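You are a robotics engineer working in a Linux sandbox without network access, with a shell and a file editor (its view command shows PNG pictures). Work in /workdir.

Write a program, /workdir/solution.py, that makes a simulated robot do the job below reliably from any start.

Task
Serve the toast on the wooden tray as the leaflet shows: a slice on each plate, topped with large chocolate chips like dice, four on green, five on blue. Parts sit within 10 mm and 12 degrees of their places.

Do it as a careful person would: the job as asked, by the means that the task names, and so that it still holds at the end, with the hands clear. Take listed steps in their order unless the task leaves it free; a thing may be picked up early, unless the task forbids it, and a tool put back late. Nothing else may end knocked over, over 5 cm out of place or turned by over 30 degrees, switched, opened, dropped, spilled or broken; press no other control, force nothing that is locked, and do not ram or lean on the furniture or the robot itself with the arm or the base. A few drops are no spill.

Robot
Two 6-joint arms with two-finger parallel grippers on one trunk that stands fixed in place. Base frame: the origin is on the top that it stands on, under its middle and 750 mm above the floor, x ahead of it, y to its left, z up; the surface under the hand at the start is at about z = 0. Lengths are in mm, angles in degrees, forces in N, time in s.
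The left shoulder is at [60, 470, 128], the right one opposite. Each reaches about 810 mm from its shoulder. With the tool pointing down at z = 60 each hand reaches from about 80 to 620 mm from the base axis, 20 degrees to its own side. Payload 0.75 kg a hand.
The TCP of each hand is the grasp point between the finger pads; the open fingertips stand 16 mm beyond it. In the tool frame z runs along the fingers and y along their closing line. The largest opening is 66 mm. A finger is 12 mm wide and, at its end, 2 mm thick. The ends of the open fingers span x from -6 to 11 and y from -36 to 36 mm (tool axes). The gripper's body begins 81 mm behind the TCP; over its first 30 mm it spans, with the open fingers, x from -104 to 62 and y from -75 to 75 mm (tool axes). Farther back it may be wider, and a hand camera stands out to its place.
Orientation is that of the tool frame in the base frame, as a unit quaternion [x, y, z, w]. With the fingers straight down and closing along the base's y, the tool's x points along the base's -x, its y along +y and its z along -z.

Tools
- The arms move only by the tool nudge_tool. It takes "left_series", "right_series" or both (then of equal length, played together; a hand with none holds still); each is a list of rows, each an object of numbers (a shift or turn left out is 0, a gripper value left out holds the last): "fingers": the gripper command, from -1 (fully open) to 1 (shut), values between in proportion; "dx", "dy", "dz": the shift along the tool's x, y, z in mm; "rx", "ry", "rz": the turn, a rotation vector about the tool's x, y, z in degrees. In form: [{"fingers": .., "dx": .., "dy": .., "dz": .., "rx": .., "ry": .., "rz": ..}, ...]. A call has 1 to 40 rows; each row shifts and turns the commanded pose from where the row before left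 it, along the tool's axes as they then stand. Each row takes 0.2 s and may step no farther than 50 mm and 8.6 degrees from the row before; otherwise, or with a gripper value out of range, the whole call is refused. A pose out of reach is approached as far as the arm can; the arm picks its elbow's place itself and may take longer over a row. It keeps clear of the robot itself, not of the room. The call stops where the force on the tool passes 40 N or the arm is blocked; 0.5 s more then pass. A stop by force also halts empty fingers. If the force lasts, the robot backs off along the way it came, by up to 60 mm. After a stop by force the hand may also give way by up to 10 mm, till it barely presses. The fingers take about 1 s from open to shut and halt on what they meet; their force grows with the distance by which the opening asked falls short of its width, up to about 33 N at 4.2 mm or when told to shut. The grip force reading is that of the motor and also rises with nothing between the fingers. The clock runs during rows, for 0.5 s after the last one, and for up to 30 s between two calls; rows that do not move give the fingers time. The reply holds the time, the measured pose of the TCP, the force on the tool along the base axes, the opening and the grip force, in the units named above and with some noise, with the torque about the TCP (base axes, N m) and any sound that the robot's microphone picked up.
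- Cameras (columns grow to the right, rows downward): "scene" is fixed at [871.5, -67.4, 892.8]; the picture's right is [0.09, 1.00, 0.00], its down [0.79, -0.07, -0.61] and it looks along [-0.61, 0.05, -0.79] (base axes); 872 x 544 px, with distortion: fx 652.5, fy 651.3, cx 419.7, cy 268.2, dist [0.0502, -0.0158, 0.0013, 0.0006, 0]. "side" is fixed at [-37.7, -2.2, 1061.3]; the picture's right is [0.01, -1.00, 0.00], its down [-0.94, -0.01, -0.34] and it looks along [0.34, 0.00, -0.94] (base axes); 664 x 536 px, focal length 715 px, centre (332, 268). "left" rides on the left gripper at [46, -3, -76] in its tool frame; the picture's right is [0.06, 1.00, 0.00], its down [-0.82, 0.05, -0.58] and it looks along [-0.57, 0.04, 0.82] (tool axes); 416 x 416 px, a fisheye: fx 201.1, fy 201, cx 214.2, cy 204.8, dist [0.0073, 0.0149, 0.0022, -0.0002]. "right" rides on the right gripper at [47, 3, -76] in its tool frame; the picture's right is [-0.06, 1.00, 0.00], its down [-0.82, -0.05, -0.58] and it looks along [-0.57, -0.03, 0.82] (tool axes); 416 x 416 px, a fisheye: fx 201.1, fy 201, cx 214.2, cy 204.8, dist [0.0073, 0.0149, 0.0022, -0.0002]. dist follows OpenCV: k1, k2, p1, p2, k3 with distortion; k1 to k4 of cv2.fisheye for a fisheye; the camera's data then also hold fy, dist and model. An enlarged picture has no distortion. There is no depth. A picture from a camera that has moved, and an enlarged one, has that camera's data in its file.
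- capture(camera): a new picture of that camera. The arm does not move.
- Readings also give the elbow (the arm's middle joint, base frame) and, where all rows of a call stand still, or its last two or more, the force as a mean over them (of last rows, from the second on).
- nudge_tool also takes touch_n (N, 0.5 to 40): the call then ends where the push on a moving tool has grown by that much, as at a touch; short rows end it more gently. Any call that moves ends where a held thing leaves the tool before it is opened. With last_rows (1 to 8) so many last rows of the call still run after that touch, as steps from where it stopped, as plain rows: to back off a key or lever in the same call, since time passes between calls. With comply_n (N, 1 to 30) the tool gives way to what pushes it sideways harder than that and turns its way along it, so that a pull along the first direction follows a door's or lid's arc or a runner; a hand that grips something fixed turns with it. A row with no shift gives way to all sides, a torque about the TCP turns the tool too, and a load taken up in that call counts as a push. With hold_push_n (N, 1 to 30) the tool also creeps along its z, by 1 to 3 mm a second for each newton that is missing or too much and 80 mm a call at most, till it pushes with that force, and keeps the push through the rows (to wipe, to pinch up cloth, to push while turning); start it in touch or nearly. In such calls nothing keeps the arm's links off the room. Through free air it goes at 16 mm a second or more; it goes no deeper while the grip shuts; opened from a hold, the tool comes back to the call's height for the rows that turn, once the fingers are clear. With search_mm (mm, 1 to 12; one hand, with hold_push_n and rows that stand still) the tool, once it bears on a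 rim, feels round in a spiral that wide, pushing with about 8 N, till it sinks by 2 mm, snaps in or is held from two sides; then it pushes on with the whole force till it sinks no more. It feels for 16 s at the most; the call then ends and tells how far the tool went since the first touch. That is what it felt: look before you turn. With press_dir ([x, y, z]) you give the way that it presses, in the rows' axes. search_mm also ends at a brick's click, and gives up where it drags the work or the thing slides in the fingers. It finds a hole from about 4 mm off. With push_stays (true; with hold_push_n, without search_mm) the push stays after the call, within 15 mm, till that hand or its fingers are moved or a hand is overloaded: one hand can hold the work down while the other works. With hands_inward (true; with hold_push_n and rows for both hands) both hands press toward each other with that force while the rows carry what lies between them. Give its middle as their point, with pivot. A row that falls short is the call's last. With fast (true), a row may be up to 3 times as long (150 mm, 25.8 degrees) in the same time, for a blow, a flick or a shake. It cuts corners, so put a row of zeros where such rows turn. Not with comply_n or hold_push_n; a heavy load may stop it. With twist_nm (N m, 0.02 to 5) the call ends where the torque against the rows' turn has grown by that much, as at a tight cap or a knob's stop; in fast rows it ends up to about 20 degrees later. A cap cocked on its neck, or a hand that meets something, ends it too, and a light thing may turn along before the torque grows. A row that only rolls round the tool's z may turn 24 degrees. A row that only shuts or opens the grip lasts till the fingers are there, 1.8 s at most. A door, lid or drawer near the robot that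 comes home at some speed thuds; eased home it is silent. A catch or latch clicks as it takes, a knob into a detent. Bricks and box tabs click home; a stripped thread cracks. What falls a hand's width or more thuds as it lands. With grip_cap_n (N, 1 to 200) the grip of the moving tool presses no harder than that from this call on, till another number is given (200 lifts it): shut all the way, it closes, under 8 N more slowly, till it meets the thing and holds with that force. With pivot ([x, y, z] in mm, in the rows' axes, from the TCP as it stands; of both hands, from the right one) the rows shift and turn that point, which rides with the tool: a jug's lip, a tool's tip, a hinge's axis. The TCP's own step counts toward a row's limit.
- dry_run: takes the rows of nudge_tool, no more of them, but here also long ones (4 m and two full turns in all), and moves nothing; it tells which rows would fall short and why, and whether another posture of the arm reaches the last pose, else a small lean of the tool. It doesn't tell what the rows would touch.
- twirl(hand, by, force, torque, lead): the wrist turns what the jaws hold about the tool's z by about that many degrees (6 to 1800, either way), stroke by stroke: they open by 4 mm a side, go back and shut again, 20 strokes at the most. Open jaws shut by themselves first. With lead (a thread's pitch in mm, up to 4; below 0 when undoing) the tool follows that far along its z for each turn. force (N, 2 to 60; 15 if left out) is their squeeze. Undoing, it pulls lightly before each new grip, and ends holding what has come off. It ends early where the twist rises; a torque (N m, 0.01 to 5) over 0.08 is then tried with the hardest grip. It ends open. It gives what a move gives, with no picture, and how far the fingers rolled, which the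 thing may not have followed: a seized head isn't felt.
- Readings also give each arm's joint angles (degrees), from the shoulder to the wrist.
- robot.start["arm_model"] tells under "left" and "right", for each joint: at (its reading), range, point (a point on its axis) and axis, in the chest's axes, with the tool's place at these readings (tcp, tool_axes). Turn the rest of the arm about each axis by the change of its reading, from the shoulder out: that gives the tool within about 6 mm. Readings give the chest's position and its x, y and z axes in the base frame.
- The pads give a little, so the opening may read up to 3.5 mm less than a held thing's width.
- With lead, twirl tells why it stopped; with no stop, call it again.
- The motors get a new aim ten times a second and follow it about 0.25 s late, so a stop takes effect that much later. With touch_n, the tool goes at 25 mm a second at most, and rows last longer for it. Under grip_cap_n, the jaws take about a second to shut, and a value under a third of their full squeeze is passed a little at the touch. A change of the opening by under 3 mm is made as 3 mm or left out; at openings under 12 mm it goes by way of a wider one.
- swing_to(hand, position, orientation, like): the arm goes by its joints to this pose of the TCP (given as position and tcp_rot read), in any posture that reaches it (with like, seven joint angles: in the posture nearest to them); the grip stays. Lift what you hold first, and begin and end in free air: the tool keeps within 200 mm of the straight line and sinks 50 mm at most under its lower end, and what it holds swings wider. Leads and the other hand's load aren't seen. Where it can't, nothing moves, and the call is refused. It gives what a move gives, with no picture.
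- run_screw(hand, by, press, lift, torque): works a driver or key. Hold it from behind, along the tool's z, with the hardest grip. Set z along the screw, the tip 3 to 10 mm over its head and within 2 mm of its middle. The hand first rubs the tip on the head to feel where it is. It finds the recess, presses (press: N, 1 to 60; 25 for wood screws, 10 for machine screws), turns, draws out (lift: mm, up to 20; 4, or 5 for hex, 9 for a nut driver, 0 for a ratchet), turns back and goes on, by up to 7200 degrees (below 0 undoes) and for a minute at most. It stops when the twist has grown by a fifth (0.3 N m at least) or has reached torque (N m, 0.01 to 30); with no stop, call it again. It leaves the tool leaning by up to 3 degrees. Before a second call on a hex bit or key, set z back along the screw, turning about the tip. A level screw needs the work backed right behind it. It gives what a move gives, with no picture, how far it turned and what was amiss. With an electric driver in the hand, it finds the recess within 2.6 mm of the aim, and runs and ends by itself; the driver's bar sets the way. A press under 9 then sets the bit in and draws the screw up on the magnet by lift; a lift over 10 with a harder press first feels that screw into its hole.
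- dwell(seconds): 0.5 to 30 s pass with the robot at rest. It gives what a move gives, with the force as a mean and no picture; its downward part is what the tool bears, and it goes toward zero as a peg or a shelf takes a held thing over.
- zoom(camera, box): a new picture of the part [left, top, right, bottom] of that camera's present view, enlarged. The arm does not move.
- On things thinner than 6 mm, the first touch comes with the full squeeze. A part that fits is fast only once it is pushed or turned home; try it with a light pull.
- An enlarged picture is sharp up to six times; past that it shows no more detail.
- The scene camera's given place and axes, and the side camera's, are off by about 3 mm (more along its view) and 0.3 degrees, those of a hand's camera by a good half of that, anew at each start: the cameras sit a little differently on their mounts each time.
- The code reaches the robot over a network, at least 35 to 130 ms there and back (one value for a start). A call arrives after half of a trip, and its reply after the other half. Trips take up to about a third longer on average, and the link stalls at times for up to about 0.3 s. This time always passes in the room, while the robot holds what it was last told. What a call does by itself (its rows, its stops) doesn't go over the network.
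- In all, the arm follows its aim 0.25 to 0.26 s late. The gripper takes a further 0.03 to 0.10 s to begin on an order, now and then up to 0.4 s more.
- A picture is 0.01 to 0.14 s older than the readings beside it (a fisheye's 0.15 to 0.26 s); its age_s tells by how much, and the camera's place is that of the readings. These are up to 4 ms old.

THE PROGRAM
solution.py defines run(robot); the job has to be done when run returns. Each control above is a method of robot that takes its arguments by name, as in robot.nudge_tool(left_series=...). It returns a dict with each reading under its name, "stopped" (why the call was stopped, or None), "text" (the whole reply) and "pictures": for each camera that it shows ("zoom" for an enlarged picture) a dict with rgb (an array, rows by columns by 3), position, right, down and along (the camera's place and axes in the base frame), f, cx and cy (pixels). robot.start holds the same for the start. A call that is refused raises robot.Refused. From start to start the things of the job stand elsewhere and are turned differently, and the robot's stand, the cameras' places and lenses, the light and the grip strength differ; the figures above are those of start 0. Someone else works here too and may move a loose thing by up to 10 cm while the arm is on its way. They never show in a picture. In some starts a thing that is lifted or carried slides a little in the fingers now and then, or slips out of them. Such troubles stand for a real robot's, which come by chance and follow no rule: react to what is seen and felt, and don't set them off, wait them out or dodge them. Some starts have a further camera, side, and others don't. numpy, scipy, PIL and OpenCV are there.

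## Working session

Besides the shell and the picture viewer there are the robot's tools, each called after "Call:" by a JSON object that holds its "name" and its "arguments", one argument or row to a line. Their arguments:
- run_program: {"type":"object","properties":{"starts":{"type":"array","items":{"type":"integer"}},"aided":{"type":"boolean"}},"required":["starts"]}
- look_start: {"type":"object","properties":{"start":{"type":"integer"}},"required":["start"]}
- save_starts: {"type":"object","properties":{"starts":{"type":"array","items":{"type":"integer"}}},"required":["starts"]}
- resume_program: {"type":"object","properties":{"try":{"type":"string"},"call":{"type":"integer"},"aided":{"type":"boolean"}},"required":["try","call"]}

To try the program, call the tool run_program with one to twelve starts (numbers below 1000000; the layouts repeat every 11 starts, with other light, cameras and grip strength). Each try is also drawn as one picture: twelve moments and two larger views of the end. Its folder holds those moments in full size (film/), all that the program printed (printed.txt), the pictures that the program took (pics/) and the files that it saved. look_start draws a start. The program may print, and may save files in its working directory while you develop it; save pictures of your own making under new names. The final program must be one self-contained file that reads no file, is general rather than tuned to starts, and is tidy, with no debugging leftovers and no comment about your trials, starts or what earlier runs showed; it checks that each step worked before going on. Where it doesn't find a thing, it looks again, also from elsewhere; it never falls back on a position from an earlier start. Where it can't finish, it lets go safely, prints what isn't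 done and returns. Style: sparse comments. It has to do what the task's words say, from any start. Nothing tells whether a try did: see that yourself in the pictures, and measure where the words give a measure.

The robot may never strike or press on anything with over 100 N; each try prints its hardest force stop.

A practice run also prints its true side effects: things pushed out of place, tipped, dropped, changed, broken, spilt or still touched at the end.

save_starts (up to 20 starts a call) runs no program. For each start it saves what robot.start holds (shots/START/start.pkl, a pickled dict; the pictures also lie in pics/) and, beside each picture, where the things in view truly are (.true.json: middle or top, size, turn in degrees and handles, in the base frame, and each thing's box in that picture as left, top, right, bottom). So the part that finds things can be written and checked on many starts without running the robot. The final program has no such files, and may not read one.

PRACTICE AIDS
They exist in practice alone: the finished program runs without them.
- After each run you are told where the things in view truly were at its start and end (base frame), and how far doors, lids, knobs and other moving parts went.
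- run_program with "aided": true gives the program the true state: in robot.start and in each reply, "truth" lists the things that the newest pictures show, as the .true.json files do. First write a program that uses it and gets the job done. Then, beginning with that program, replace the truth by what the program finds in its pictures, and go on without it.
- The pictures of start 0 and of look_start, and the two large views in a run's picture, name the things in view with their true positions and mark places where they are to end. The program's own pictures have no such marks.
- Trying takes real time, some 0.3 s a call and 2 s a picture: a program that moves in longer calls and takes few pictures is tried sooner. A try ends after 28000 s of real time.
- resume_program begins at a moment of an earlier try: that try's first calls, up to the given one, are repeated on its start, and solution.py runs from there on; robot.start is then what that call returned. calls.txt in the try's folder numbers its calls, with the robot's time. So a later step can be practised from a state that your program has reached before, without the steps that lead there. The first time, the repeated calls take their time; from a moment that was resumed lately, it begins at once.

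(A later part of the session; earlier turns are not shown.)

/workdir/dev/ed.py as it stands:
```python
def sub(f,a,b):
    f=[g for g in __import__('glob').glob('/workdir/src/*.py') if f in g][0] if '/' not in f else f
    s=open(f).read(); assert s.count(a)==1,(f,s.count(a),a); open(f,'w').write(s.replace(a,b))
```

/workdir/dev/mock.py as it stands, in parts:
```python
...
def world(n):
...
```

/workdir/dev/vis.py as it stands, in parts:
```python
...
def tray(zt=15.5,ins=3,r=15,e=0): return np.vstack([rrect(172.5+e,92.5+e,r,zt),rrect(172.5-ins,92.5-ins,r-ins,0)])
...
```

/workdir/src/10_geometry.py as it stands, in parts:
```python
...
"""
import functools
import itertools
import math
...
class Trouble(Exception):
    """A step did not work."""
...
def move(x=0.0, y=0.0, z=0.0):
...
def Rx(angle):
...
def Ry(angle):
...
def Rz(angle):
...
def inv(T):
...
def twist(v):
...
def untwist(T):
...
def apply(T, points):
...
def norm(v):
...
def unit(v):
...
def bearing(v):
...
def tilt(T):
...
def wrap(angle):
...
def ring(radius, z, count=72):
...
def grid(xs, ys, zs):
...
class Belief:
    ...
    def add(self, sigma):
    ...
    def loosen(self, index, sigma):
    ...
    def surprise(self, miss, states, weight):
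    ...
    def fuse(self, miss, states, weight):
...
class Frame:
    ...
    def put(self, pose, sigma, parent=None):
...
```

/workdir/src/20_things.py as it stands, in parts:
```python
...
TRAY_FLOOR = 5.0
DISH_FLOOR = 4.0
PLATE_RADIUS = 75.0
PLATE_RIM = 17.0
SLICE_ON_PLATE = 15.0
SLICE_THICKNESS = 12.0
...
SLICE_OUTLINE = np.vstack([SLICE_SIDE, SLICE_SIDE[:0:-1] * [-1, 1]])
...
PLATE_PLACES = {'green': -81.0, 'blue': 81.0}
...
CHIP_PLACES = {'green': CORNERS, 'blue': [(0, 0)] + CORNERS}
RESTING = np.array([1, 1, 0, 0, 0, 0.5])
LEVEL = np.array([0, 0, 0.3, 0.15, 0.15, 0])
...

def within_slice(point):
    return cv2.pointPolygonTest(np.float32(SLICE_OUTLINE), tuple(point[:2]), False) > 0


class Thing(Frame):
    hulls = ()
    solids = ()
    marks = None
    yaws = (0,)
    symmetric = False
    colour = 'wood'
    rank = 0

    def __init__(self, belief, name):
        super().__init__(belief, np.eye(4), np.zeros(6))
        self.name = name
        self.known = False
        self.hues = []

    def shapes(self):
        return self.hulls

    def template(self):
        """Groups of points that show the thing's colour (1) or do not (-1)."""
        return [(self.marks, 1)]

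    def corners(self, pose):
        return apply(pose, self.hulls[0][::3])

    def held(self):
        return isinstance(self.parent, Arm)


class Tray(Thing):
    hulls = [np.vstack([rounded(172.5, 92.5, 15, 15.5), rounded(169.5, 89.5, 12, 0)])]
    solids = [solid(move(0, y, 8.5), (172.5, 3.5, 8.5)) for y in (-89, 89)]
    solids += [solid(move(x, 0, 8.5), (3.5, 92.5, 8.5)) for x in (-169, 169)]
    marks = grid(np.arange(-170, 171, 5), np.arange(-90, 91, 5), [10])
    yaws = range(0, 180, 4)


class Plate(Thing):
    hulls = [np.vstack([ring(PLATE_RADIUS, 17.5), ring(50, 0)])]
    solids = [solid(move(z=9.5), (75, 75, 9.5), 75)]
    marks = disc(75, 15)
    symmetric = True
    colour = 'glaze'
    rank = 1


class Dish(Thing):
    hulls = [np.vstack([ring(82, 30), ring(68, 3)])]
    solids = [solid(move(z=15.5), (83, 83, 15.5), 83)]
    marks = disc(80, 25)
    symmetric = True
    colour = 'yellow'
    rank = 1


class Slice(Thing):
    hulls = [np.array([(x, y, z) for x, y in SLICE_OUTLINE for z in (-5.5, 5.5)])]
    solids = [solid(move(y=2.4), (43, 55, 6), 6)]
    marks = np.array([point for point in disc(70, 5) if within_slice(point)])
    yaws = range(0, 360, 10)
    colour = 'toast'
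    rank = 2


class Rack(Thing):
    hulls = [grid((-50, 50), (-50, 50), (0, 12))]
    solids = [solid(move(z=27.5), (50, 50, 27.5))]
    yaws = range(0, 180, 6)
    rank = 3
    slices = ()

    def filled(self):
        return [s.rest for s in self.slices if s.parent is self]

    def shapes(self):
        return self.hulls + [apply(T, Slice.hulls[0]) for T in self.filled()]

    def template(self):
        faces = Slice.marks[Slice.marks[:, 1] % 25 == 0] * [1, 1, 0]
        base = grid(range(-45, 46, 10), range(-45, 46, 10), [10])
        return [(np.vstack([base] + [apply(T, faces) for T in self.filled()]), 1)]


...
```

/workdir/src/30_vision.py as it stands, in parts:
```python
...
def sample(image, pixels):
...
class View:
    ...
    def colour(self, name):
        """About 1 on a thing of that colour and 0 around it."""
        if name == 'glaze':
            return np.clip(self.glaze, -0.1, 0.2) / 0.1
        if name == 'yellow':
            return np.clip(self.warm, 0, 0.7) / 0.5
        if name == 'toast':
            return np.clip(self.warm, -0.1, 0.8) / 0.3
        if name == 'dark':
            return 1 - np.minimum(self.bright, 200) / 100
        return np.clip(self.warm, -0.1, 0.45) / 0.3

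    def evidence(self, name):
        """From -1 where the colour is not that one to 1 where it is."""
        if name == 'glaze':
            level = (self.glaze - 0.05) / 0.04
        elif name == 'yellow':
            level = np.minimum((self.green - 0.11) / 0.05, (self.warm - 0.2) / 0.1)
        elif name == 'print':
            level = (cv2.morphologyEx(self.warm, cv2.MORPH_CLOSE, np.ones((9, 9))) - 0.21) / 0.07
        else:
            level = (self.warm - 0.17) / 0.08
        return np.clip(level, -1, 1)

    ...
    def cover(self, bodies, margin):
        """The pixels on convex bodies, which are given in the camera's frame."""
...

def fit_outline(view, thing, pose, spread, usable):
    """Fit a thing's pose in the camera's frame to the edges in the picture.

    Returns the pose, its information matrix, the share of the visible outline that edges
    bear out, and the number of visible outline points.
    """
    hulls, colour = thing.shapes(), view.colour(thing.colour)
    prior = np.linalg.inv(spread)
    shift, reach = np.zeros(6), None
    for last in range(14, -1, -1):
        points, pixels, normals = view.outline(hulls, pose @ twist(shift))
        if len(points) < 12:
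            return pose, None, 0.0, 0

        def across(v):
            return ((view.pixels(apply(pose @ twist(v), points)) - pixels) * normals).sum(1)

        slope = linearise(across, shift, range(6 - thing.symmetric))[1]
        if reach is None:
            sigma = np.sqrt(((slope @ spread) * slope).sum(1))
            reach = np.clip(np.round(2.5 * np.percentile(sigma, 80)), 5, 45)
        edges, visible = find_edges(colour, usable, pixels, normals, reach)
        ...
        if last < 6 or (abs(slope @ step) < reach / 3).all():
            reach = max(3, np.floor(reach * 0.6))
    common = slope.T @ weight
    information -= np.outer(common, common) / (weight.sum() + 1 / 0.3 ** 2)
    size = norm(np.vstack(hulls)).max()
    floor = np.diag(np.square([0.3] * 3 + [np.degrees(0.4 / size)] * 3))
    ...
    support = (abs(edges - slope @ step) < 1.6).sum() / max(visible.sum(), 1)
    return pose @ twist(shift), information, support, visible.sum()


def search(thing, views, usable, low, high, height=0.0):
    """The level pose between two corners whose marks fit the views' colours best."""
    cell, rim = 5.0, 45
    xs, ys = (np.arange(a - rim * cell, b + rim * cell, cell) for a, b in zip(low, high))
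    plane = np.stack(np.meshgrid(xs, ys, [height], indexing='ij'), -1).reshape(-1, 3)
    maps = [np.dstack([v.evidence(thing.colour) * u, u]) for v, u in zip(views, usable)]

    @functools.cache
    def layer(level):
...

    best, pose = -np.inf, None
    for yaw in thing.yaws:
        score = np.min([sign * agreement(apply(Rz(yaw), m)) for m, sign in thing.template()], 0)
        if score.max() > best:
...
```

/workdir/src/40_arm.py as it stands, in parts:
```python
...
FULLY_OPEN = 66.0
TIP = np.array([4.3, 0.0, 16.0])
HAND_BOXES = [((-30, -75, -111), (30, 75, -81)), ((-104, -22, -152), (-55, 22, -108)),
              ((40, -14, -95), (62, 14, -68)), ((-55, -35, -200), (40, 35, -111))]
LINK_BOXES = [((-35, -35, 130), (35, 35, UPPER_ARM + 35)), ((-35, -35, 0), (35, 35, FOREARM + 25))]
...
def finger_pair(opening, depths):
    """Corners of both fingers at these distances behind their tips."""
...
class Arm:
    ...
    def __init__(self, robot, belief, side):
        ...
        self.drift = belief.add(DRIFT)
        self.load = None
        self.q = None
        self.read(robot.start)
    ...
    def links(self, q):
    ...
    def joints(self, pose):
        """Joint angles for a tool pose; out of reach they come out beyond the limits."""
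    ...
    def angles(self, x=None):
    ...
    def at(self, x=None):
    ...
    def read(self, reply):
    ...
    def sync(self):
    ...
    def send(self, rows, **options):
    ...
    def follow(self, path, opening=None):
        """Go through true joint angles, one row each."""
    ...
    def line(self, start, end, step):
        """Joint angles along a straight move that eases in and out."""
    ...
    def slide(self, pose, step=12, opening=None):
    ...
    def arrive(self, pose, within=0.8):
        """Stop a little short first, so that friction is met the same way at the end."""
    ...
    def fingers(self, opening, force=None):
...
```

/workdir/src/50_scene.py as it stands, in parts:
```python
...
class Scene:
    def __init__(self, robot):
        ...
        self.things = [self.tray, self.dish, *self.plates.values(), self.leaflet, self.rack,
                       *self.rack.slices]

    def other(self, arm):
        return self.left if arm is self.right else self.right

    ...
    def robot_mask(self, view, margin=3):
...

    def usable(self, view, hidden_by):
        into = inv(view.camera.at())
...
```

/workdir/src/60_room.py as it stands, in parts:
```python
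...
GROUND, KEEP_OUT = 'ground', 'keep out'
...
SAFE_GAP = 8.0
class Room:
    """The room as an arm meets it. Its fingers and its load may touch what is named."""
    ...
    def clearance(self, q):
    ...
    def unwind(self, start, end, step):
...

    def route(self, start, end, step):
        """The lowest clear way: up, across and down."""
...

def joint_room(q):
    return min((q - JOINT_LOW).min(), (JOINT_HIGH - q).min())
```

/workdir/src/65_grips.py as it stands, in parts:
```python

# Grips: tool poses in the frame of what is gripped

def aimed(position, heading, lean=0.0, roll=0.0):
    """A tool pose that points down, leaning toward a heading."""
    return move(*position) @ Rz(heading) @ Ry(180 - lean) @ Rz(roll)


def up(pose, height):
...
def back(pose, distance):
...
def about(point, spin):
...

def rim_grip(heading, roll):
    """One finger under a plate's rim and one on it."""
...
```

View /workdir/pics/m.png

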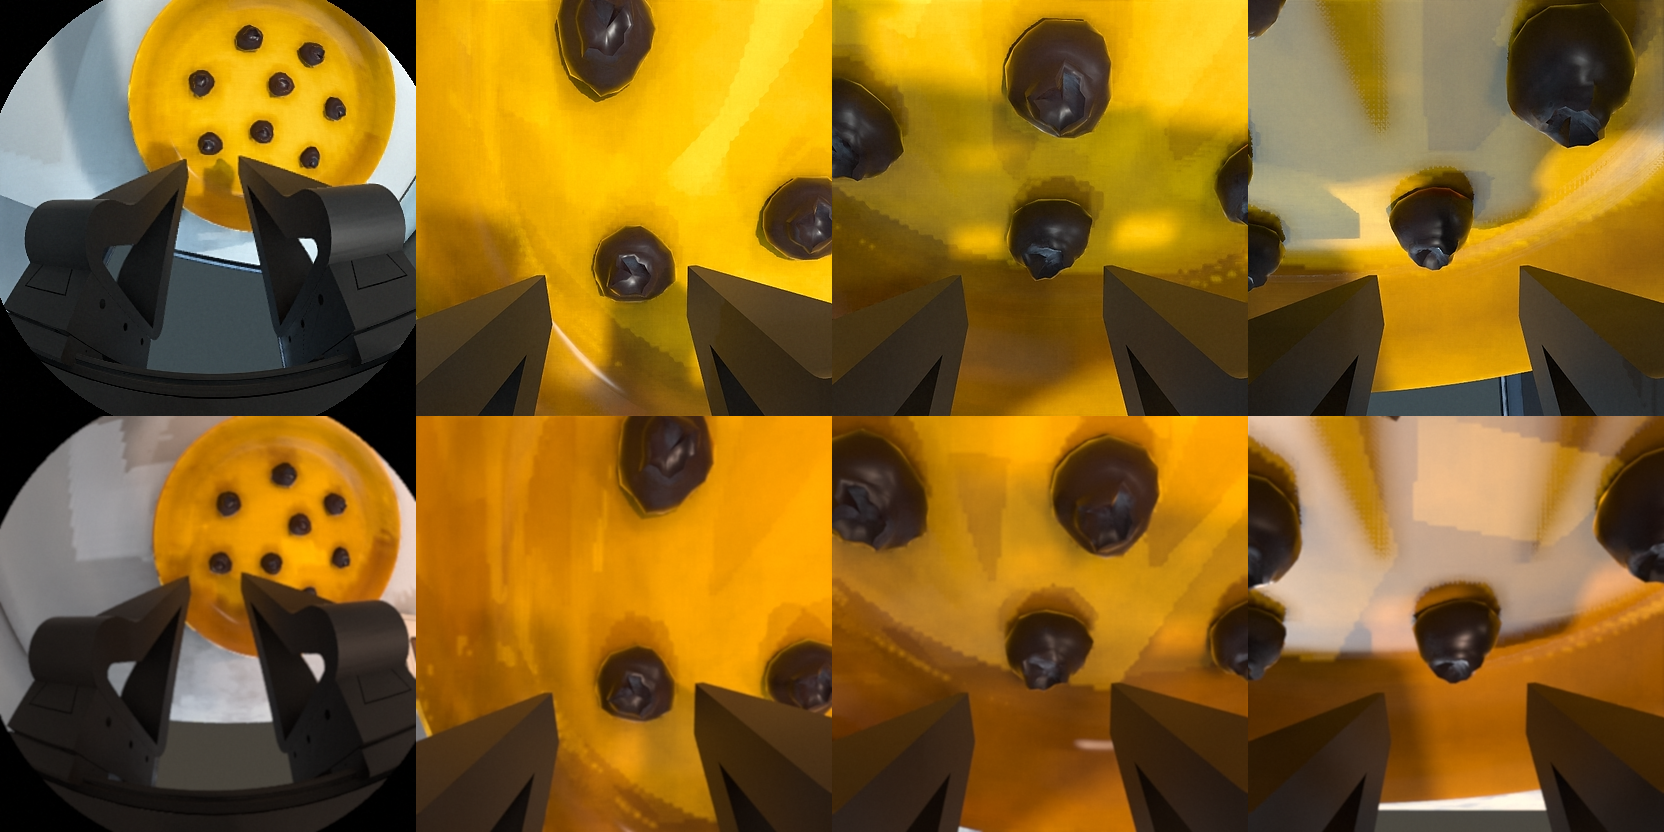

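```bash
cd /workdir
python3 - <<'EOF'
exec(open('/workdir/dev/ed.py').read())
sub('10_','import functools\n','import collections\nimport functools\n')
# things
sub('20_',"""def within_slice(point):
    return cv2.pointPolygonTest(np.float32(SLICE_OUTLINE), tuple(point[:2]), False) > 0
""","""def within(outline, point):
    return cv2.pointPolygonTest(cv2.convexHull(np.float32(outline[:, :2])), point[:2], False) > 0
""")
sub('20_',"""    rank = 0

    def __init__""","""    rank = 0
    floor = 0.0
    lies_on = ()
    play = LEVEL + 10 * RESTING

    def __init__""")
sub('20_',"""        self.hues = []
""","""        self.hues = []
        self.chips = []
""")
sub('20_',"""    yaws = range(0, 180, 4)
""","""    yaws = range(-88, 90, 4)
    floor = TRAY_FLOOR
""")
sub('20_',"""    colour = 'glaze'
    rank = 1
""","""    colour = 'glaze'
    rank = 1
    floor = 6.0
    lies_on = (Tray,)
    play = np.array([10, 10, 1, 1, 1, 0])
""")
sub('20_',"""    colour = 'yellow'
    rank = 1
""","""    colour = 'yellow'
    rank = 1
    floor = 4.2
    play = LEVEL + [10, 10, 0, 0, 0, 0]
""")
sub('20_',"DISH_FLOOR = 4.0\n","")
sub('20_',"""if within_slice(point)])
    yaws = range(0, 360, 10)
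    colour = 'toast'
    rank = 2
""","""if within(SLICE_OUTLINE, point)])
    yaws = range(0, 360, 10)
    colour = 'toast'
    rank = 2
    floor = SLICE_THICKNESS / 2
    lies_on = (Tray, Plate)
    play = np.array([8, 8, 2, 3, 3, 6])


class Chip(Thing):
    hulls = [np.vstack([ring(8.5, 0, 12), ring(3, 11, 6)])]


class Table(Thing):
    hulls = [grid((-50, 680), (-560, 560), [0])]
    rank = -1
""")
sub('20_',"yaws = range(0, 180, 6)","yaws = range(-90, 90, 6)")
sub('30_',"""            return np.clip(self.warm, -0.1, 0.8) / 0.3
""","""            return np.clip(2 * self.warm - self.green, -0.3, 1.2) / 0.4
""")
sub('30_',"""        elif name == 'print':""","""        elif name == 'toast':
            level = (2 * self.warm - self.green - 0.12) / 0.12
        elif name == 'print':""")
sub('30_',"""def search(thing, views, usable, low, high, height=0.0):
    \"\"\"The level pose between two corners whose marks fit the views' colours best.\"\"\"
    cell, rim = 5.0, 45
    xs, ys = (np.arange(a - rim * cell, b + rim * cell, cell) for a, b in zip(low, high))
""","""def search(thing, views, usable, near, reach):
    \"\"\"The level pose within reach of another whose marks fit the views' colours best.\"\"\"
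    cell, rim, height = 5.0, 45, near[2, 3]
    spans = np.broadcast_to(reach, 2) + rim * cell
    xs, ys = (np.arange(c - span, c + span, cell) for c, span in zip(near[:2, 3], spans))
""")
sub('30_',"    for yaw in thing.yaws:\n","    for yaw in np.add(thing.yaws, bearing(near[:, 0])):\n")
sub('30_',"""def fit_outline(view, thing, pose, spread, usable):
    \"\"\"Fit a thing's pose in the camera's frame to the edges in the picture.

    Returns the pose, its information matrix, the share of the visible outline that edges
    bear out, and the number of visible outline points.
    \"\"\"
""","""# Support is the share of the visible outline that edges bear out; count is its length in points.
Fit = collections.namedtuple('Fit', 'pose information support count')


def fit_outline(view, thing, pose, spread, usable):
    \"\"\"Fit a thing's pose in the camera's frame to the edges in the picture.\"\"\"
""")
sub('30_',"            return pose, None, 0.0, 0\n","            return Fit(pose, None, 0.0, 0)\n")
sub('30_',"    return pose @ twist(shift), information, support, visible.sum()\n","    return Fit(pose @ twist(shift), information, support, visible.sum())\n")
open('/workdir/src/30_vision.py','a').write('''

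def dark_spots(shade):
    """The middles of chip-sized dark spots in a map of log brightness with 1 mm cells."""
    shade = np.pad(shade, 14, 'edge')
    core = cv2.getStructuringElement(cv2.MORPH_ELLIPSE, (15, 15))
    inner = cv2.filter2D(shade, -1, core / core.sum())
    smooth = cv2.blur(shade, (3, 3))
    steps = np.int32(np.round(ring(13, 0, 12)[:, :2]))
    around = np.sort([np.roll(smooth, step, (0, 1)) for step in steps], 0)[3]
    darkest = inner == cv2.erode(inner, core)
    spots = []
    for cell in np.argwhere((darkest & (around - inner > 0.45))[14:-14, 14:-14]) + 14:
        i, j = cell
        dark = shade[i - 11:i + 12, j - 11:j + 12] < (around[i, j] + inner[i, j]) / 2
        offsets = np.argwhere(dark) - 11
        spot = cell - 14 + offsets[norm(offsets) <= 11].mean(0)
        if all(norm(spot - other) > 10 for other in spots):
            spots.append(spot)
    return spots
''')
s=open('/workdir/src/50_scene.py').read()
a=s.index('    def usable(self')
s=s[:a]+'''    def unhidden(self, view, hidden_by):
        into = inv(view.camera.at())
        bodies = [apply(into @ t.at(), hull) for t in hidden_by for hull in t.shapes()]
        return view.inside > (view.cover(bodies, 4) | self.robot_mask(view))

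    def usable(self, view, hidden_by):
        return np.float32(self.unhidden(view, hidden_by) & (view.bright > 35))

    def over(self, thing):
        return [t for t in self.things if t.known and t is not thing
                and (t.held(), t.rank) >= (thing.held(), thing.rank)]

    def beside(self, thing):
        return [t for t in self.things
                if t.known and t is not thing and not isinstance(t, thing.lies_on)]

    def sight_fingers(self, view):
        """The fingertips tell how the camera sits on its mount."""
        arm = view.camera.parent
        tips = Thing(self.belief, 'fingertips')
        tips.hulls, tips.colour = finger_pair(arm.opening, (0, 60)), 'dark'
        tips.put(arm.at(), np.zeros(6), arm)
        into = inv(view.camera.at()) @ arm.at()
        roots = view.cover([apply(into, f) for f in finger_pair(arm.opening, (50, 88))], 10)
        self.measure(view, tips, np.float32(view.inside > roots))

    def measure(self, view, thing, usable=None):
        """Fit a thing's outline: True if it is borne out, False if not, None if out of sight."""
        belief, camera = self.belief, view.camera
        states = camera.states() | thing.states()

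        def miss(x):
            return untwist(inv(pose) @ inv(camera.at(x)) @ thing.at(x))

        pose = inv(camera.at()) @ thing.at()
        spread = belief.spread(miss, states)[1] + np.diag(np.square([2, 2, 2, .7, .7, .7]))
        if usable is None:
            usable = self.usable(view, self.over(thing))
        fit = fit_outline(view, thing, pose, spread, usable)
        if fit.count < 25:
            return None
        if fit.support < 0.85 and not thing.held():
            fit = self.refit_if_moved(view, thing, fit, spread, usable)
        if fit.support < 0.55:
            return False if fit.support < 0.35 else None
        pose = fit.pose
        if belief.surprise(miss, states, fit.information) > 30:
            belief.loosen(thing.index, np.full(6, 10) if thing.held() else thing.play)
        belief.fuse(miss, states, fit.information)
        if isinstance(thing, Plate):
            pixels = view.pixels(apply(pose, thing.marks[::10]))[None]
            hues = sample(view.green + view.warm, pixels)[sample(usable, pixels) > 0.99]
            thing.hues += hues.tolist()
        return True

    def refit_if_moved(self, view, thing, fit, spread, usable):
        free = self.usable(view, self.beside(thing))
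        pose, score = search(thing, [view], [free], thing.at(), 50 if thing.parent else 130)
        if score < 0.3:
            return fit
        other = fit_outline(view, thing, inv(view.camera.at()) @ pose,
                            spread + np.diag(np.square(thing.play / 2)), usable)
        better = other.support * other.count > max(40, 1.1 * fit.support * fit.count)
        if not better or other.support < max(0.75, fit.support + 0.12):
            return fit
        thing.put(pose, thing.play, thing.parent)
        return other

    def find(self, thing, views, height=0.0):
        """Search the views for a thing, anywhere on the table."""
        if thing is self.leaflet:
            views = [v for v in views if v.camera.at()[0, 3] < self.tray.at()[0, 3] + 100]
        usable = [self.usable(view, self.beside(thing)) for view in views]
        middle = move(290, 0, height) @ Rz(bearing(thing.at()[:, 0]))
        pose, score = search(thing, views, usable, middle, (390, 560))
        if score < 0.45:
            return
        thing.put(pose, thing.play)
        thing.known = thing is self.leaflet or any([self.measure(view, thing) for view in views])

    def sight_chips(self, view, surface):
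        """Bring the list of the chips on a surface up to date, as far as the view shows it."""
        outline = surface.hulls[0]
        low, high = outline.min(0)[:2] - 12, outline.max(0)[:2] + 12
        plane = np.stack(np.meshgrid(*map(np.arange, low, high), surface.floor + 4, indexing='ij'), -1)
        points = apply(inv(view.camera.at()) @ surface.at(), plane.reshape(-1, 3))
        pixels = view.pixels(points).reshape(*plane.shape[:2], 2)
        tall = [t for t in self.over(surface) if t.held() or t.rank >= Rack.rank]
        shown = np.uint8(sample(np.float32(self.unhidden(view, tall)), pixels) > 0.99)
        shown = cv2.erode(shown, cv2.getStructuringElement(cv2.MORPH_ELLIPSE, (15, 15)))
        on_top = [t.corners(inv(surface.at()) @ t.at()) for t in self.over(surface) if not t.held()]

        def in_sight(chip):
            return within(outline, chip) and shown[tuple(np.int32(chip[:2] - low))]

        spots = dark_spots(np.log(sample(view.bright, pixels) + 8))
        found = filter(in_sight, (np.r_[low + spot, surface.floor] for spot in spots))
        found = [chip for chip in found if not any(within(cover, chip) for cover in on_top)]
        surface.chips = found + [chip for chip in surface.chips if not in_sight(chip)
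                                 and all(norm(chip - other) > 15 for other in found)]

    def look(self, camera):
        view = self.view(camera)
        seen = {t: self.measure(view, t) for t in self.things if t.known and t is not self.leaflet}
        return view, seen
'''
s=s.replace("""                       *self.rack.slices]
""","""                       *self.rack.slices]
        self.table = Table(belief, 'table')
        self.chip = Chip(belief, 'chip')
""")
open('/workdir/src/50_scene.py','w').write(s)

s=open('/workdir/src/60_room.py').read()
a=s.index('    def route(self'); b=s.index('\n\ndef joint_room')
s=s[:a]+'''    def detour(self, via, start, end, step):
        return self.unwind(start, via, step) + self.unwind(via, end, step)

    def route(self, start, end, step):
        """The lowest clear way: up, across and down."""
        arm = self.arm
        ends = [arm.joints(start), arm.joints(end)]
        gaps = [min(SAFE_GAP, self.clearance(q) - 1) for q in ends]
        bend = min(0, *map(joint_room, ends)) - 3
        ways = list(itertools.product((0, 70, 110, 160, 220, 280, 340), (self.sweep, self.unwind)))
        for height, q, roll, fold in itertools.product((0, 140), ends, ends, (-20, 10, -50)):
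            via = arm.links(np.r_[q[0], fold, 70 - fold, roll[3:]])[2]
            ways.append((height, functools.partial(self.detour, via)))
        best, most = None, -12
        for height, across in ways:
            a, b = (move(z=max(0, height - pose[2, 3])) @ pose for pose in (start, end))
            legs = [arm.line(start, a, step), across(a, b, step), arm.line(b, end, step)]
            path = sum(legs, [])
            jump = abs(np.diff(ends[:1] + path, axis=0)).max()
            if min(map(joint_room, path)) < bend or jump > 25:
                continue
            spare = min(gain * (self.clearance(q) - gap) for leg, gap, gain in
                        zip(legs, (gaps[0], 20, gaps[1]), (3, 1, 3)) for q in leg)
            if spare >= 0:
                return path
            if spare > most:
                best, most = path, spare
        return best
'''+s[b:]
open('/workdir/src/60_room.py','w').write(s)

s=open('/workdir/src/65_grips.py').read()
a=s.index('def rim_grip')
s=s[:a]+'''def rim_grip(roll):
    """One finger under a plate's rim and one on it."""
    return aimed((-PLATE_RADIUS, 0, PLATE_RIM), 0, 45) @ move(-2.5, 0, 14) @ Rz(roll) @ move(*-TIP)


def to_edge(way):
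    """A pose in a slice's frame, moved along its y to the slice's edge."""
    steps = [way @ move(y=r) for r in np.arange(0, 70, 0.5)]
    return [pose for pose in steps if within(SLICE_OUTLINE, pose[:, 3])][-1]


def face_grip(side, roll):
    """A finger on each face of a slice, coming from its round end (side 0) or from beside it."""
    return to_edge(move(y=15) @ Rz(-side)) @ move(y=-22) @ Rx(90) @ Rz(roll) @ move(*-TIP)


def edge_touch(side, lean, roll):
    """Both fingertips, set PUSH_OPENING apart, against one edge of a slice."""
    way = move(y=-6) @ Rz(side)
    a, b = (to_edge(way @ move(x=s * PUSH_OPENING / 2))[:3, 3] for s in (-1, 1))
    outward = unit(np.cross([0, 0, 1], b - a))
    return aimed((a + b) / 2 + 5 * outward, bearing(-outward), lean, roll) @ move(*-TIP)


def laying(grip, slope):
    """Tool poses that lay a slice down at the origin.

    It is stood on its far edge. The open lower finger then lets the near edge down, turned so
    steep that it does not drag the slice as it leaves.
    """
    edges = np.array([(1.0, 0, 0), (-1, 0, 0), (0, 1, 0), (0, -1, 0)])
    near = edges[np.argmin(edges @ grip[:3, 2])]
    axis, under = np.cross(near, [0, 0, 1]), [0, 0, -SLICE_THICKNESS / 2]
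    tip = apply(grip, TIP) * [1, 1, 0]
    foot = near * (SLICE_OUTLINE @ near[:2]).min() + under
    edge = to_edge(move(*tip) @ Rz(bearing(near) - 90))[:3, 3]
    opened = up(grip, (FULLY_OPEN - SLICE_THICKNESS) / 2)

    def propping(angle, steepness, overlap):
        return (about(foot, angle * axis) @ about(edge + under, (steepness - angle) * axis)
                @ move(*edge - tip - overlap * near) @ opened)

    lowered = propping(4, 66, 1)
    return [about(foot, slope * axis) @ grip, propping(slope - 18, 62, 16), lowered,
            move(*14 * near + [0, 0, 9]) @ lowered]
'''
s=s.replace("""what is gripped
""","""what is gripped

PUSH_OPENING = 44.0
CHIP_OPENING = 25.0

""")
open('/workdir/src/65_grips.py','w').write(s)
EOF
cat > src/70_job.py <<'EOF'


# The job

# For the left hand; the right one mirrors them.
REST = ((300, 440, 300), 0, 0)
LOOKOUTS = [((240, 250, 330), -70, 0), ((200, 200, 330), -25, 32), ((330, 360, 330), -20, 0),
            ((90, 230, 330), -85, 0), ((350, 200, 300), -45, 15)]
TOLERANCE, TURN_TOLERANCE = 10.0, 12.0
ATTEMPTS = 7

# A way to pick or place: how easy it is, tool poses in free air before and after, and its terms.
Option = collections.namedtuple('Option', 'ease before after terms')
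Plan = collections.namedtuple('Plan', 'merit arm pick place', defaults=(0.0, None, None, None))


def best(plans):
    return max(plans, key=lambda plan: plan.merit, default=Plan())


class Hands(Scene):
    """Moving, looking and holding, whatever the thing."""

    def go(self, arm, pose, opening=None):
        arm.sync()
        room = Room(self, arm, max(arm.opening, opening or 0))
        path = room.route(arm.at(), pose, 16 if arm.load else 26)
        if path is None:
            raise Trouble(f'the {arm.side} arm has no clear way')
        arm.follow(path, opening)

    def station(self, spot, arms=None):
        (x, y, z), heading, lean = spot
        for arm in sorted(arms or self.arms, key=lambda arm: arm.sign * arm.at()[1, 3]):
            pose = aimed((x, y * arm.sign, z), heading * arm.sign, lean)
            if not arm.load and norm(untwist(inv(pose) @ arm.at())) > 25:
                self.go(arm, pose, FULLY_OPEN)

    def survey(self):
        """Look from one place after another till every thing has been seen."""
        unseen = [t for t in self.things if t.parent is not self.rack and not t.held()]
        for count, spot in enumerate(LOOKOUTS):
            self.station(spot)
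            views, verdicts = zip(*map(self.look, self.fixed + [arm.camera for arm in self.arms]))
            for thing in list(unseen):
                thing.known = any(seen.get(thing) for seen in verdicts)
                if not thing.known and (count or thing.rank < Rack.rank):
                    self.find(thing, views)
                if thing.known:
                    unseen.remove(thing)
            if not unseen:
                break
        missing = [thing.name for thing in unseen if thing is not self.leaflet]
        if missing:
            raise Trouble('not found: ' + ', '.join(missing))

    def see(self, camera, *needed):
        """Look, and make sure that the needed things are there and nothing has been moved."""
        before = {t: t.at() for t in self.things if t.known and not t.held()}
        view, seen = self.look(camera)
        for thing, pose in before.items():
            if norm((thing.at() - pose)[:3, 3]) > 15:
                raise Trouble(f'the {thing.name} has moved')
        for thing in needed:
            if not seen.get(thing, True):
                raise Trouble(f'the {thing.name} is not where it was')
        return view

    def transfer(self, arm, thing, picks, places):
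        """The best pair of a pick and a place that clear ways lead to."""
        def merit(pair):
            way = arm.joints(pair[0].after) - arm.joints(pair[1].before)
            return pair[0].ease * pair[1].ease * math.exp(-norm(way) / 600)

        pairs = [(a, b) for a in picks if a.ease for b in places if b.ease]
        pairs.sort(key=merit)
        for _ in range(10):
            if not pairs:
                break
            pick, place = pairs.pop()
            loaded = Room(self, arm, 15, without=[thing], load=thing.corners(inv(pick.terms)))
            if not arm.load and not Room(self, arm, FULLY_OPEN).route(arm.at(), pick.before, 40):
                pairs = [pair for pair in pairs if pair[0] is not pick]
            elif loaded.route(pick.after, place.before, 40):
                return Plan(merit((pick, place)), arm, pick, place)
        return Plan()

    def approach(self, thing, planner, opening):
        self.station(REST)
        plan = planner()
        if not plan.merit:
            raise Trouble(f'the {thing.name} cannot be reached')
        self.go(plan.arm, plan.pick.before, opening)
        return plan.arm, plan.pick.terms

    def pinch(self, arm, thing, force, widths):
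        arm.fingers(0, force)
        if not widths[0] < arm.opening < widths[1]:
            raise Trouble(f'the fingers missed the {thing.name}')
        arm.load = thing

    def carry(self, arm, places):
        """Take the load to the best of the places."""
        held = Option(1.0, arm.at(), arm.at(), inv(arm.load.at()) @ arm.at())
        plan = self.transfer(arm, arm.load, [held], places)
        if not plan.merit:
            raise Trouble(f'the {arm.load.name} cannot be brought to its place')
        self.go(arm, plan.place.before)
        return plan.place.terms

    def withdraw(self, arm):
        """Get a hand away from the things after a step was broken off."""
        arm.send([{'dx': 0.0}] * 3)
        if arm.load and arm.opening < 1:
            arm.load.put(arm.load.at(), np.zeros(6))
            arm.load.known, arm.load = False, None
        if not arm.load and arm.opening < 16:
            arm.fingers(arm.opening + 12)
        room = Room(self, arm, arm.opening)
        for distance, height in ((30, 0), (0, 40), (0, 40)):
            pose = up(back(arm.at(), distance), height)
            if room.clearance(arm.angles()) < 60 and joint_room(arm.joints(pose)) > -5:
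                arm.slide(pose, 8)


class Job(Hands):
    def __init__(self, robot):
        super().__init__(robot)
        self.end = 0
        self.served = {}
        self.attempts = collections.Counter()
        self.accepted = set()

    # Plates

    def plate_place(self, name):
        return self.tray.at() @ Rz(self.end) @ move(PLATE_PLACES[name], 0, TRAY_FLOOR)

    def plate_miss(self, name):
        plate = self.plates[name]
        if not plate.known or plate.held():
            return math.inf
        off = inv(self.plate_place(name)) @ plate.at()
        return max(norm(off[:3, 3]) / TOLERANCE, tilt(off) / TURN_TOLERANCE)

    def rim_options(self, arm, plate, pose, grip):
        room = Room(self, arm, 17, touching=(GROUND, plate), without=[plate])
        options = []
        for heading in range(0, 360, 10):
            tool = pose @ Rz(heading) @ grip
            ease = room.ease(tool, back(tool, 15), up(tool, 55), up(back(tool, 45), 70))
            options.append(Option(ease, up(back(tool, 45), 70), up(tool, 55), Rz(heading) @ grip))
        return options

    def plate_places(self, arm, name, grip):
        options = self.rim_options(arm, self.plates[name], self.plate_place(name), grip)
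        return [option._replace(before=option.after) for option in options]

    def plan_plate(self, name):
        plate = self.plates[name]
        return best(self.transfer(arm, plate, self.rim_options(arm, plate, plate.at(), grip),
                                  self.plate_places(arm, name, grip))
                    for arm in self.arms for grip in map(rim_grip, (90, -90)))

    def pick_plate(self, name):
        plate = self.plates[name]
        arm, grip = self.approach(plate, lambda: self.plan_plate(name), 17)
        self.see(arm.camera, plate)
        arm.slide(back(plate.at() @ grip, 40))
        arm.arrive(back(plate.at() @ grip, 24), 1.5)
        self.see(arm.camera, plate)
        arm.slide(back(plate.at() @ grip, 17))
        arm.arrive(plate.at() @ grip, 3)
        self.pinch(arm, plate, 200, (1, 8))
        droop = about(apply(arm.at(), PINCH), 11 * unit(np.cross([0, 0, 1], arm.at()[:3, 2])))
        plate.put(droop @ plate.at(), [3, 3, 6, 4, 4, 0], arm)
        arm.grip = grip
        arm.slide(up(arm.at(), 55), 8)
        self.see(arm.camera, plate)

    def set_plate(self, name):
        plate = self.plates[name]
        if not plate.held():
            self.pick_plate(name)
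        arm = plate.parent
        self.carry(arm, self.plate_places(arm, name, arm.grip))
        for camera in self.fixed:
            self.see(camera)
        for height in (24, 2):
            self.belief.loosen(plate.index, [4, 4, 4, 3, 3, 0])
            self.see(arm.camera, plate)
            droop = tilt(plate.at()) * unit(np.cross(plate.at()[:3, 2], [0, 0, 1]))
            level = about(apply(arm.at(), PINCH), droop) @ plate.at()
            shift = (self.plate_place(name) - level)[:3, 3]
            arm.slide(up(move(*shift) @ arm.at(), height), 6)
        arm.fingers(15)
        arm.load = None
        plate.put(self.plate_place(name), [6, 6, 0.5, 0.3, 0.3, 0], self.tray)
        arm.slide(back(arm.at(), 40), 8)
        arm.slide(up(arm.at(), 60))
        self.see(arm.camera, plate)

    # Slices

    def slice_place(self, name):
        """Between the place on the tray and the middle of the plate as it stands."""
        place, plate = self.plate_place(name), self.plates[name]
        return move(*(plate.at() - place)[:2, 3] * 0.6, SLICE_ON_PLATE) @ place

    def slice_miss(self, name):
        toast = self.served.get(name)
        if not toast or not toast.known or toast.held():
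            return math.inf
        off = untwist(inv(self.slice_place(name)) @ toast.at())
        return max(norm(off[:3]) / TOLERANCE, norm(off[3:]) / TURN_TOLERANCE)

    def slice_places(self, arm, name, toast, grip):
        narrow, wide = (Room(self, arm, opening, (GROUND, self.plates[name]), [toast], np.zeros((0, 3)))
                        for opening in (15, FULLY_OPEN))
        options = []
        for face, slope in itertools.product((0, 180), (37, 45, 53)):
            stood, *open_poses = [self.slice_place(name) @ pose
                                  for pose in laying(Ry(face) @ grip, slope)]
            ease = min(narrow.ease(stood, up(stood, 40)), wide.ease(stood, *open_poses))
            options.append(Option(ease * (1.3 - slope / 100), up(stood, 40), None, (face, slope)))
        return options

    def plan_slice(self, name, toast):
        plans = []
        for arm in self.arms:
            room = Room(self, arm, 30, without=[toast])
            for side, roll in itertools.product(range(-90, 91, 15), (0, 180)):
                grip = face_grip(side, roll)
                tool = toast.at() @ grip
                ease = room.ease(tool, back(tool, 70), up(tool, 60))
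                ease *= math.cos(math.radians(wrap(4 * side) / 4)) ** 3
                if ease:
                    pick = Option(ease, back(tool, 70), up(tool, 60), grip)
                    places = self.slice_places(arm, name, toast, grip)
                    plans.append(self.transfer(arm, toast, [pick], places))
        return best(plans)

    def pick_slice(self, name):
        self.station(REST)
        plans = {t: self.plan_slice(name, t) for t in self.rack.slices if t.parent is self.rack}
        if not plans:
            raise Trouble('no slice is left in the rack')
        toast = max(plans, key=lambda t: plans[t].merit)
        arm, grip = self.approach(toast, lambda: plans[toast], 30)
        self.see(arm.camera, self.rack)
        arm.arrive(back(toast.at() @ grip, 32), 2)
        self.see(arm.camera, self.rack)
        arm.arrive(toast.at() @ grip, 1)
        self.pinch(arm, toast, 5, (6, 14))
        toast.put(toast.at(), [2, 2, 1, 2, 2, 2], arm)
        toast.known, self.served[name] = True, toast
        arm.slide(up(arm.at(), 60), 8)

    def lay_slice(self, name):
        toast = self.served[name]
        arm = toast.parent
        face, slope = self.carry(arm, self.slice_places(arm, name, toast, inv(toast.at()) @ arm.at()))
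        toast.put(toast.at() @ Ry(face), [4, 4, 1, 1.5, 1.5, 4], arm)
        for camera in [arm.camera] + self.fixed:
            self.see(camera)
        stood, *open_poses = [self.slice_place(name) @ pose
                              for pose in laying(inv(toast.at()) @ arm.at(), slope)]
        arm.arrive(up(stood, 3), 2)
        arm.fingers(22)
        arm.load = None
        toast.put(self.slice_place(name), toast.play, self.tray)
        arm.fingers(FULLY_OPEN)
        for pose in open_poses:
            arm.slide(pose, 6)
        self.inspect(arm, toast)

    def push_slice(self, name):
        toast = self.served[name]

        def plans():
            tips = TIP + np.outer([-1, 1], [0, PUSH_OPENING / 2, 0])
            for arm in self.arms:
                room = Room(self, arm, PUSH_OPENING, (GROUND, self.plates[name], toast))
                for terms in itertools.product(range(0, 360, 90), (-20, 0, 12, 25, 40), (0, 180)):
                    touch = edge_touch(*terms)
                    start, end = toast.at() @ touch, self.slice_place(name) @ touch
                    outward = (toast.at() @ Rz(terms[0]))[:3, 1]
                    gain = max(0, *(apply(start, tips) - apply(end, tips)) @ outward)
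                    ease = room.ease(start, end, up(start, 50)) * (1 - abs(terms[1] - 12) / 60)
                    option = Option(ease, up(move(*6 * outward) @ start, 50), None, (touch, outward))
                    yield Plan(gain * ease ** 0.3, arm, option)

        arm, (touch, outward) = self.approach(toast, lambda: best(plans()), PUSH_OPENING)
        self.see(arm.camera, toast)
        start = move(*6 * outward) @ toast.at() @ touch
        arm.arrive(up(start, 12), 1.5)
        arm.slide(up(start, 2), 6)
        arm.slide(self.slice_place(name) @ touch, 3)
        arm.slide(up(move(*4 * outward) @ arm.at(), 4), 6)
        toast.put(toast.at() @ twist(0.7 * untwist(inv(toast.at()) @ self.slice_place(name))),
                  toast.play, self.tray)
        self.inspect(arm, toast)

    def set_slice(self, name):
        toast = self.served.get(name)
        if toast and toast.known and not toast.held():
            self.push_slice(name)
            return
        if not toast:
            self.pick_slice(name)
        self.lay_slice(name)

    def inspect(self, arm, surface):
        """Look at a thing and the chips on it from straight above."""
        arm.slide(up(arm.at(), max(0, 80 - arm.at()[2, 3])))
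        room, middle = Room(self, arm, FULLY_OPEN), surface.at()[:3, 3]
        heading = bearing(middle - arm.base[:3, 3])
        poses = {lean: aimed(middle, heading, lean) @ move(-25, 0, -100) for lean in (0, 10, 20, 30)}
        self.go(arm, poses[max(poses, key=lambda k: room.ease(poses[k]) * (60 - k))], FULLY_OPEN)
        view, seen = self.look(arm.camera)
        if not seen.get(surface):
            raise Trouble(f'the {surface.name} is not where it should be')
        self.sight_chips(view, surface)

    # Chips

    def chip_place(self, name, spot):
        """In the slice's frame: between the place on the tray and the one on the slice."""
        planned = apply(inv(self.served[name].at()) @ self.plate_place(name), (*spot, SLICE_ON_PLATE))
        return np.r_[(planned[:2] + spot) / 2, Slice.floor]

    def chip_miss(self, name, spot):
        if self.slice_miss(name) == math.inf:
            return math.inf
        misses = [norm(chip - self.chip_place(name, spot)) for chip in self.served[name].chips]
        return min(misses, default=math.inf) / TOLERANCE

    def spare_chips(self, name, spot):
        """Chips that hold no other place, stray ones first."""
        for surface in [*self.served.values(), *self.plates.values(), self.tray, self.table, self.dish]:
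            taken = [self.chip_place(n, s) for n, toast in self.served.items() if toast is surface
                     for s in CHIP_PLACES[n] if (n, s) != (name, spot)]
            for chip in surface.chips:
                if all(norm(chip - place) > TOLERANCE for place in taken):
                    yield surface, chip

    def chip_options(self, arm, surface, point, grip):
        room = Room(self, arm, CHIP_OPENING, (GROUND, surface), load=np.zeros((0, 3)))
        others = [apply(surface.at(), chip) for chip in surface.chips if norm(chip - point) > 3]
        point = apply(surface.at(), point)
        options = []
        for heading in range(0, 360, 15):
            tool = move(*point) @ Rz(heading) @ grip
            tips = apply(tool, np.vstack(finger_pair(CHIP_OPENING, [5])))
            gap = min([norm(tips - other).min() for other in others] + [16])
            ease = room.ease(up(tool, 5), up(tool, 45)) * max(0.01, gap / 8 - 1)
            options.append(Option(ease, up(tool, 45), up(tool, 45), Rz(heading) @ grip))
        return options

    def plan_chip(self, source, target):
        plans = []
        for arm, lean in itertools.product(self.arms, (0, 12, 24, 36)):
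            grip = aimed((0, 0, 0.8 + lean / 12), 0, lean) @ move(*-TIP)
            picks, places = (self.chip_options(arm, *spot, grip) for spot in (source, target))
            plan = self.transfer(arm, self.chip, picks, places)
            plans.append(plan._replace(merit=plan.merit * (1 - lean / 60)))
        return best(plans)

    def pick_chip(self, name, spot):
        arm = min(self.arms, key=lambda arm: norm((arm.base - self.dish.at())[:3, 3]))
        self.station(REST, [self.other(arm)])
        if not any(self.spare_chips(name, spot)):
            self.inspect(arm, self.dish)
        surface, chip = next(self.spare_chips(name, spot), (None, None))
        if not surface:
            raise Trouble('no spare chip is to be seen')
        plan = self.plan_chip((surface, chip), (self.served[name], self.chip_place(name, spot)))
        if not plan.merit:
            raise Trouble('the chip cannot be reached')
        arm, grip = plan.arm, plan.pick.terms
        self.go(arm, plan.pick.before, CHIP_OPENING)
        self.sight_chips(self.see(arm.camera, surface), surface)
        surface.chips.sort(key=lambda other: norm(other - chip))
        if not surface.chips or norm(surface.chips[0] - chip) > 12:
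            raise Trouble('the chip is not where it was')
        foot = move(*apply(surface.at(), surface.chips.pop(0)))
        arm.arrive(up(foot @ grip, 12), 1.2)
        arm.arrive(foot @ grip, 1.5)
        self.pinch(arm, self.chip, 6, (9, 19))
        self.chip.put(foot, np.zeros(6), arm)
        arm.grip = grip
        arm.slide(up(arm.at(), 45), 10)

    def set_chip(self, name, spot):
        if not self.chip.held():
            self.pick_chip(name, spot)
        arm, toast = self.chip.parent, self.served[name]
        grip = self.carry(arm, self.chip_options(arm, toast, self.chip_place(name, spot), arm.grip))
        self.see(arm.camera, toast)
        tool = move(*apply(toast.at(), self.chip_place(name, spot))) @ grip
        arm.arrive(up(tool, 9), 1.2)
        arm.slide(up(tool, 1), 6)
        arm.fingers(CHIP_OPENING)
        arm.load = None
        self.chip.put(tool, np.zeros(6))
        self.inspect(arm, toast)

    # The whole

    def end_merit(self, end):
        """How well the arms can serve with the tray taken this way round; its ends are alike."""
        self.end = end
        standing = {name: plate.rest for name, plate in self.plates.items()}
        merits = []
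        for name, plate in self.plates.items():
            merits.append(self.plan_plate(name).merit)
            plate.rest = self.plate_place(name) @ inv(plate.at()) @ plate.rest
        merits += [best(self.plan_slice(name, t) for t in self.rack.slices).merit for name in standing]
        for name, plate in self.plates.items():
            plate.rest = standing[name]
        as_pictured = self.plate_place('green')[0, 1] > 0.7
        return min(merits) * (3 if as_pictured else 1)

    def goals(self):
        """What is to be done, in the leaflet's order, each with its miss and its step."""
        for name in PLATE_PLACES:
            yield f'{name} plate on the tray', self.plate_miss(name), (self.set_plate, name)
        for name in PLATE_PLACES:
            yield f'slice on the {name} plate', self.slice_miss(name), (self.set_slice, name)
        for name, spots in CHIP_PLACES.items():
            for number, spot in enumerate(spots, 1):
                yield f'chip {number} on {name}', self.chip_miss(name, spot), (self.set_chip, name, spot)

    def next_goal(self):
        """A part is held to well under the tolerance at first, and less strictly with each attempt."""
        for goal, miss, step in self.goals():
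            if miss > min(0.9, 1 if goal in self.accepted else 0.35 + 0.12 * self.attempts[goal]):
                self.accepted.discard(goal)
                return goal, step
            self.accepted.add(goal)
        return None, None

    def serve(self):
        for arm in self.arms:
            self.sight_fingers(self.view(arm.camera))
        self.survey()
        blue, green = sorted(self.plates.values(), key=lambda plate: np.median(plate.hues))
        self.plates = {'green': green, 'blue': blue}
        for name, plate in self.plates.items():
            plate.name = name + ' plate'
        self.station(REST)
        self.end = max((0, 180), key=self.end_merit)
        while True:
            goal, step = self.next_goal()
            if not goal:
                break
            self.attempts[goal] += 1
            if self.attempts[goal] > ATTEMPTS:
                raise Trouble(f'no success with: {goal}')
            try:
                step[0](*step[1:])
            except Trouble as trouble:
                print(f'{goal}: {trouble}; looking again')
                for arm in self.arms:
                    self.withdraw(arm)
                self.survey()
        self.station(REST)


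def run(robot):
    Job(robot).serve()
EOF
python3 - <<'EOF'
exec(open('/workdir/dev/ed.py').read())
sub('40_',"TIP = np.array([4.3, 0.0, 16.0])\n","TIP = np.array([4.3, 0.0, 16.0])\nPINCH = TIP - [0, 0, 7]\n")
sub('40_',"        self.load = None\n","        self.load, self.grip = None, None\n")
EOF
cat > dev/m1.py <<'EOF'
exec(open('/workdir/dev/mock.py').read())
def _chips(s,view,surface):
    if surface is s.dish and not hasattr(s,'filled'):
        s.filled=1; surface.chips=[np.r_[47*np.cos(a),47*np.sin(a),4.2] for a in np.arange(7)*2*np.pi/7]+[np.r_[17,0,4.2],np.r_[-17,0,4.2]]
    if isinstance(surface,Slice) and s.chip.rest[2,3]>5 and not s.chip.held():
        p=apply(inv(surface.at())@s.chip.rest,TIP); p[2]=6; surface.chips.append(p)
Scene.sight_chips=_chips; Scene.sight_fingers=lambda s,v:None; Scene.view=lambda s,c:None; Hands.survey=lambda s:None
_c=Hands.carry
def carry(s,arm,places):
    r=_c(s,arm,places); p=[o for o in places if o.terms is r][0]
    print(f'{arm.side[0]}:{arm.load.name[:5]} {p.ease:.2f}', r if isinstance(r,tuple) else f'{180-tilt(r):.0f}',end=' | '); return r
Hands.carry=carry
for n in (map(int,sys.argv[1:]) if sys.argv[1:] else range(11)):
    j=world(n); t0=time.time(); j.plates['green'].hues=[1]; j.plates['blue'].hues=[0]
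    try: j.serve()
    except Trouble as e: print('FAIL',e)
    print(f'\n== {n} end {j.end} rows {j.left.rows+j.right.rows} {time.time()-t0:.1f}s')
EOF
python3 dev/m1.py
```

```text
l:green 0.28 45 | r:blue  0.07 45 | l:slice 0.72 (0, 37) | l:slice 0.71 (180, 37) | r:chip 0.48 12 | r:chip 0.47 0 | r:chip 0.49 24 | r:chip 0.48 12 | r:chip 0.55 0 | r:chip 0.55 0 | r:chip 0.56 0 | r:chip 0.54 0 | r:chip 0.55 0 | 
== 0 end 180 rows 1618 23.0s
l:green 0.26 45 | r:blue  0.25 45 | l:slice 0.63 (180, 53) | l:slice 0.53 (180, 53) | r:chip 0.43 24 | r:chip 0.43 12 | r:chip 0.48 24 | r:chip 0.50 12 | r:chip 0.56 0 | r:chip 0.54 0 | r:chip 0.56 0 | r:chip 0.56 0 | r:chip 0.56 0 | 
== 1 end 180 rows 1522 24.8s
l:green 0.26 45 | blue plate on the tray: the blue plate cannot be brought to its place; looking againTraceback (most recent call last):
  File "/workdir/src/70_job.py", line 461, in serve
    step[0](*step[1:])
    ~~~~~~~^^^^^^^^^^^
  File "/workdir/src/70_job.py", line 186, in set_plate
    self.carry(arm, self.plate_places(arm, name, arm.grip))
    ~~~~~~~~~~^^^^^^^^^^^^^^^^^^^^^^^^^^^^^^^^^^^^^^^^^^^^^
  File "/workdir/dev/m1.py", line 10, in carry
    r=_c(s,arm,places); p=[o for o in places if o.terms is r][0]
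  File "/workdir/src/70_job.py", line 107, in carry
    raise Trouble(f'the {arm.load.name} cannot be brought to its place')
Trouble: the blue plate cannot be brought to its place

During handling of the above exception, another exception occurred:

Traceback (most recent call last):
  File "/workdir/dev/m1.py", line 15, in <module>
    try: j.serve()
         ~~~~~~~^^
  File "/workdir/src/70_job.py", line 465, in serve
    self.withdraw(arm)
    ~~~~~~~~~~~~~^^^^^
  File "/workdir/src/70_job.py", line 113, in withdraw
    arm.send([{'dx': 0.0}] * 3)
    ~~~~~~~~^^^^^^^^^^^^^^^^^^^
  File "/workdir/src/40_arm.py", line 135, in send
    reply = self.robot.nudge_tool(**{self.side + '_series': rows[i:i + 40]}, **options)
            ^^^^^^^^^^^^^^^^^^^^^
AttributeError: 'Shot' object has no attribute 'nudge_tool'
```

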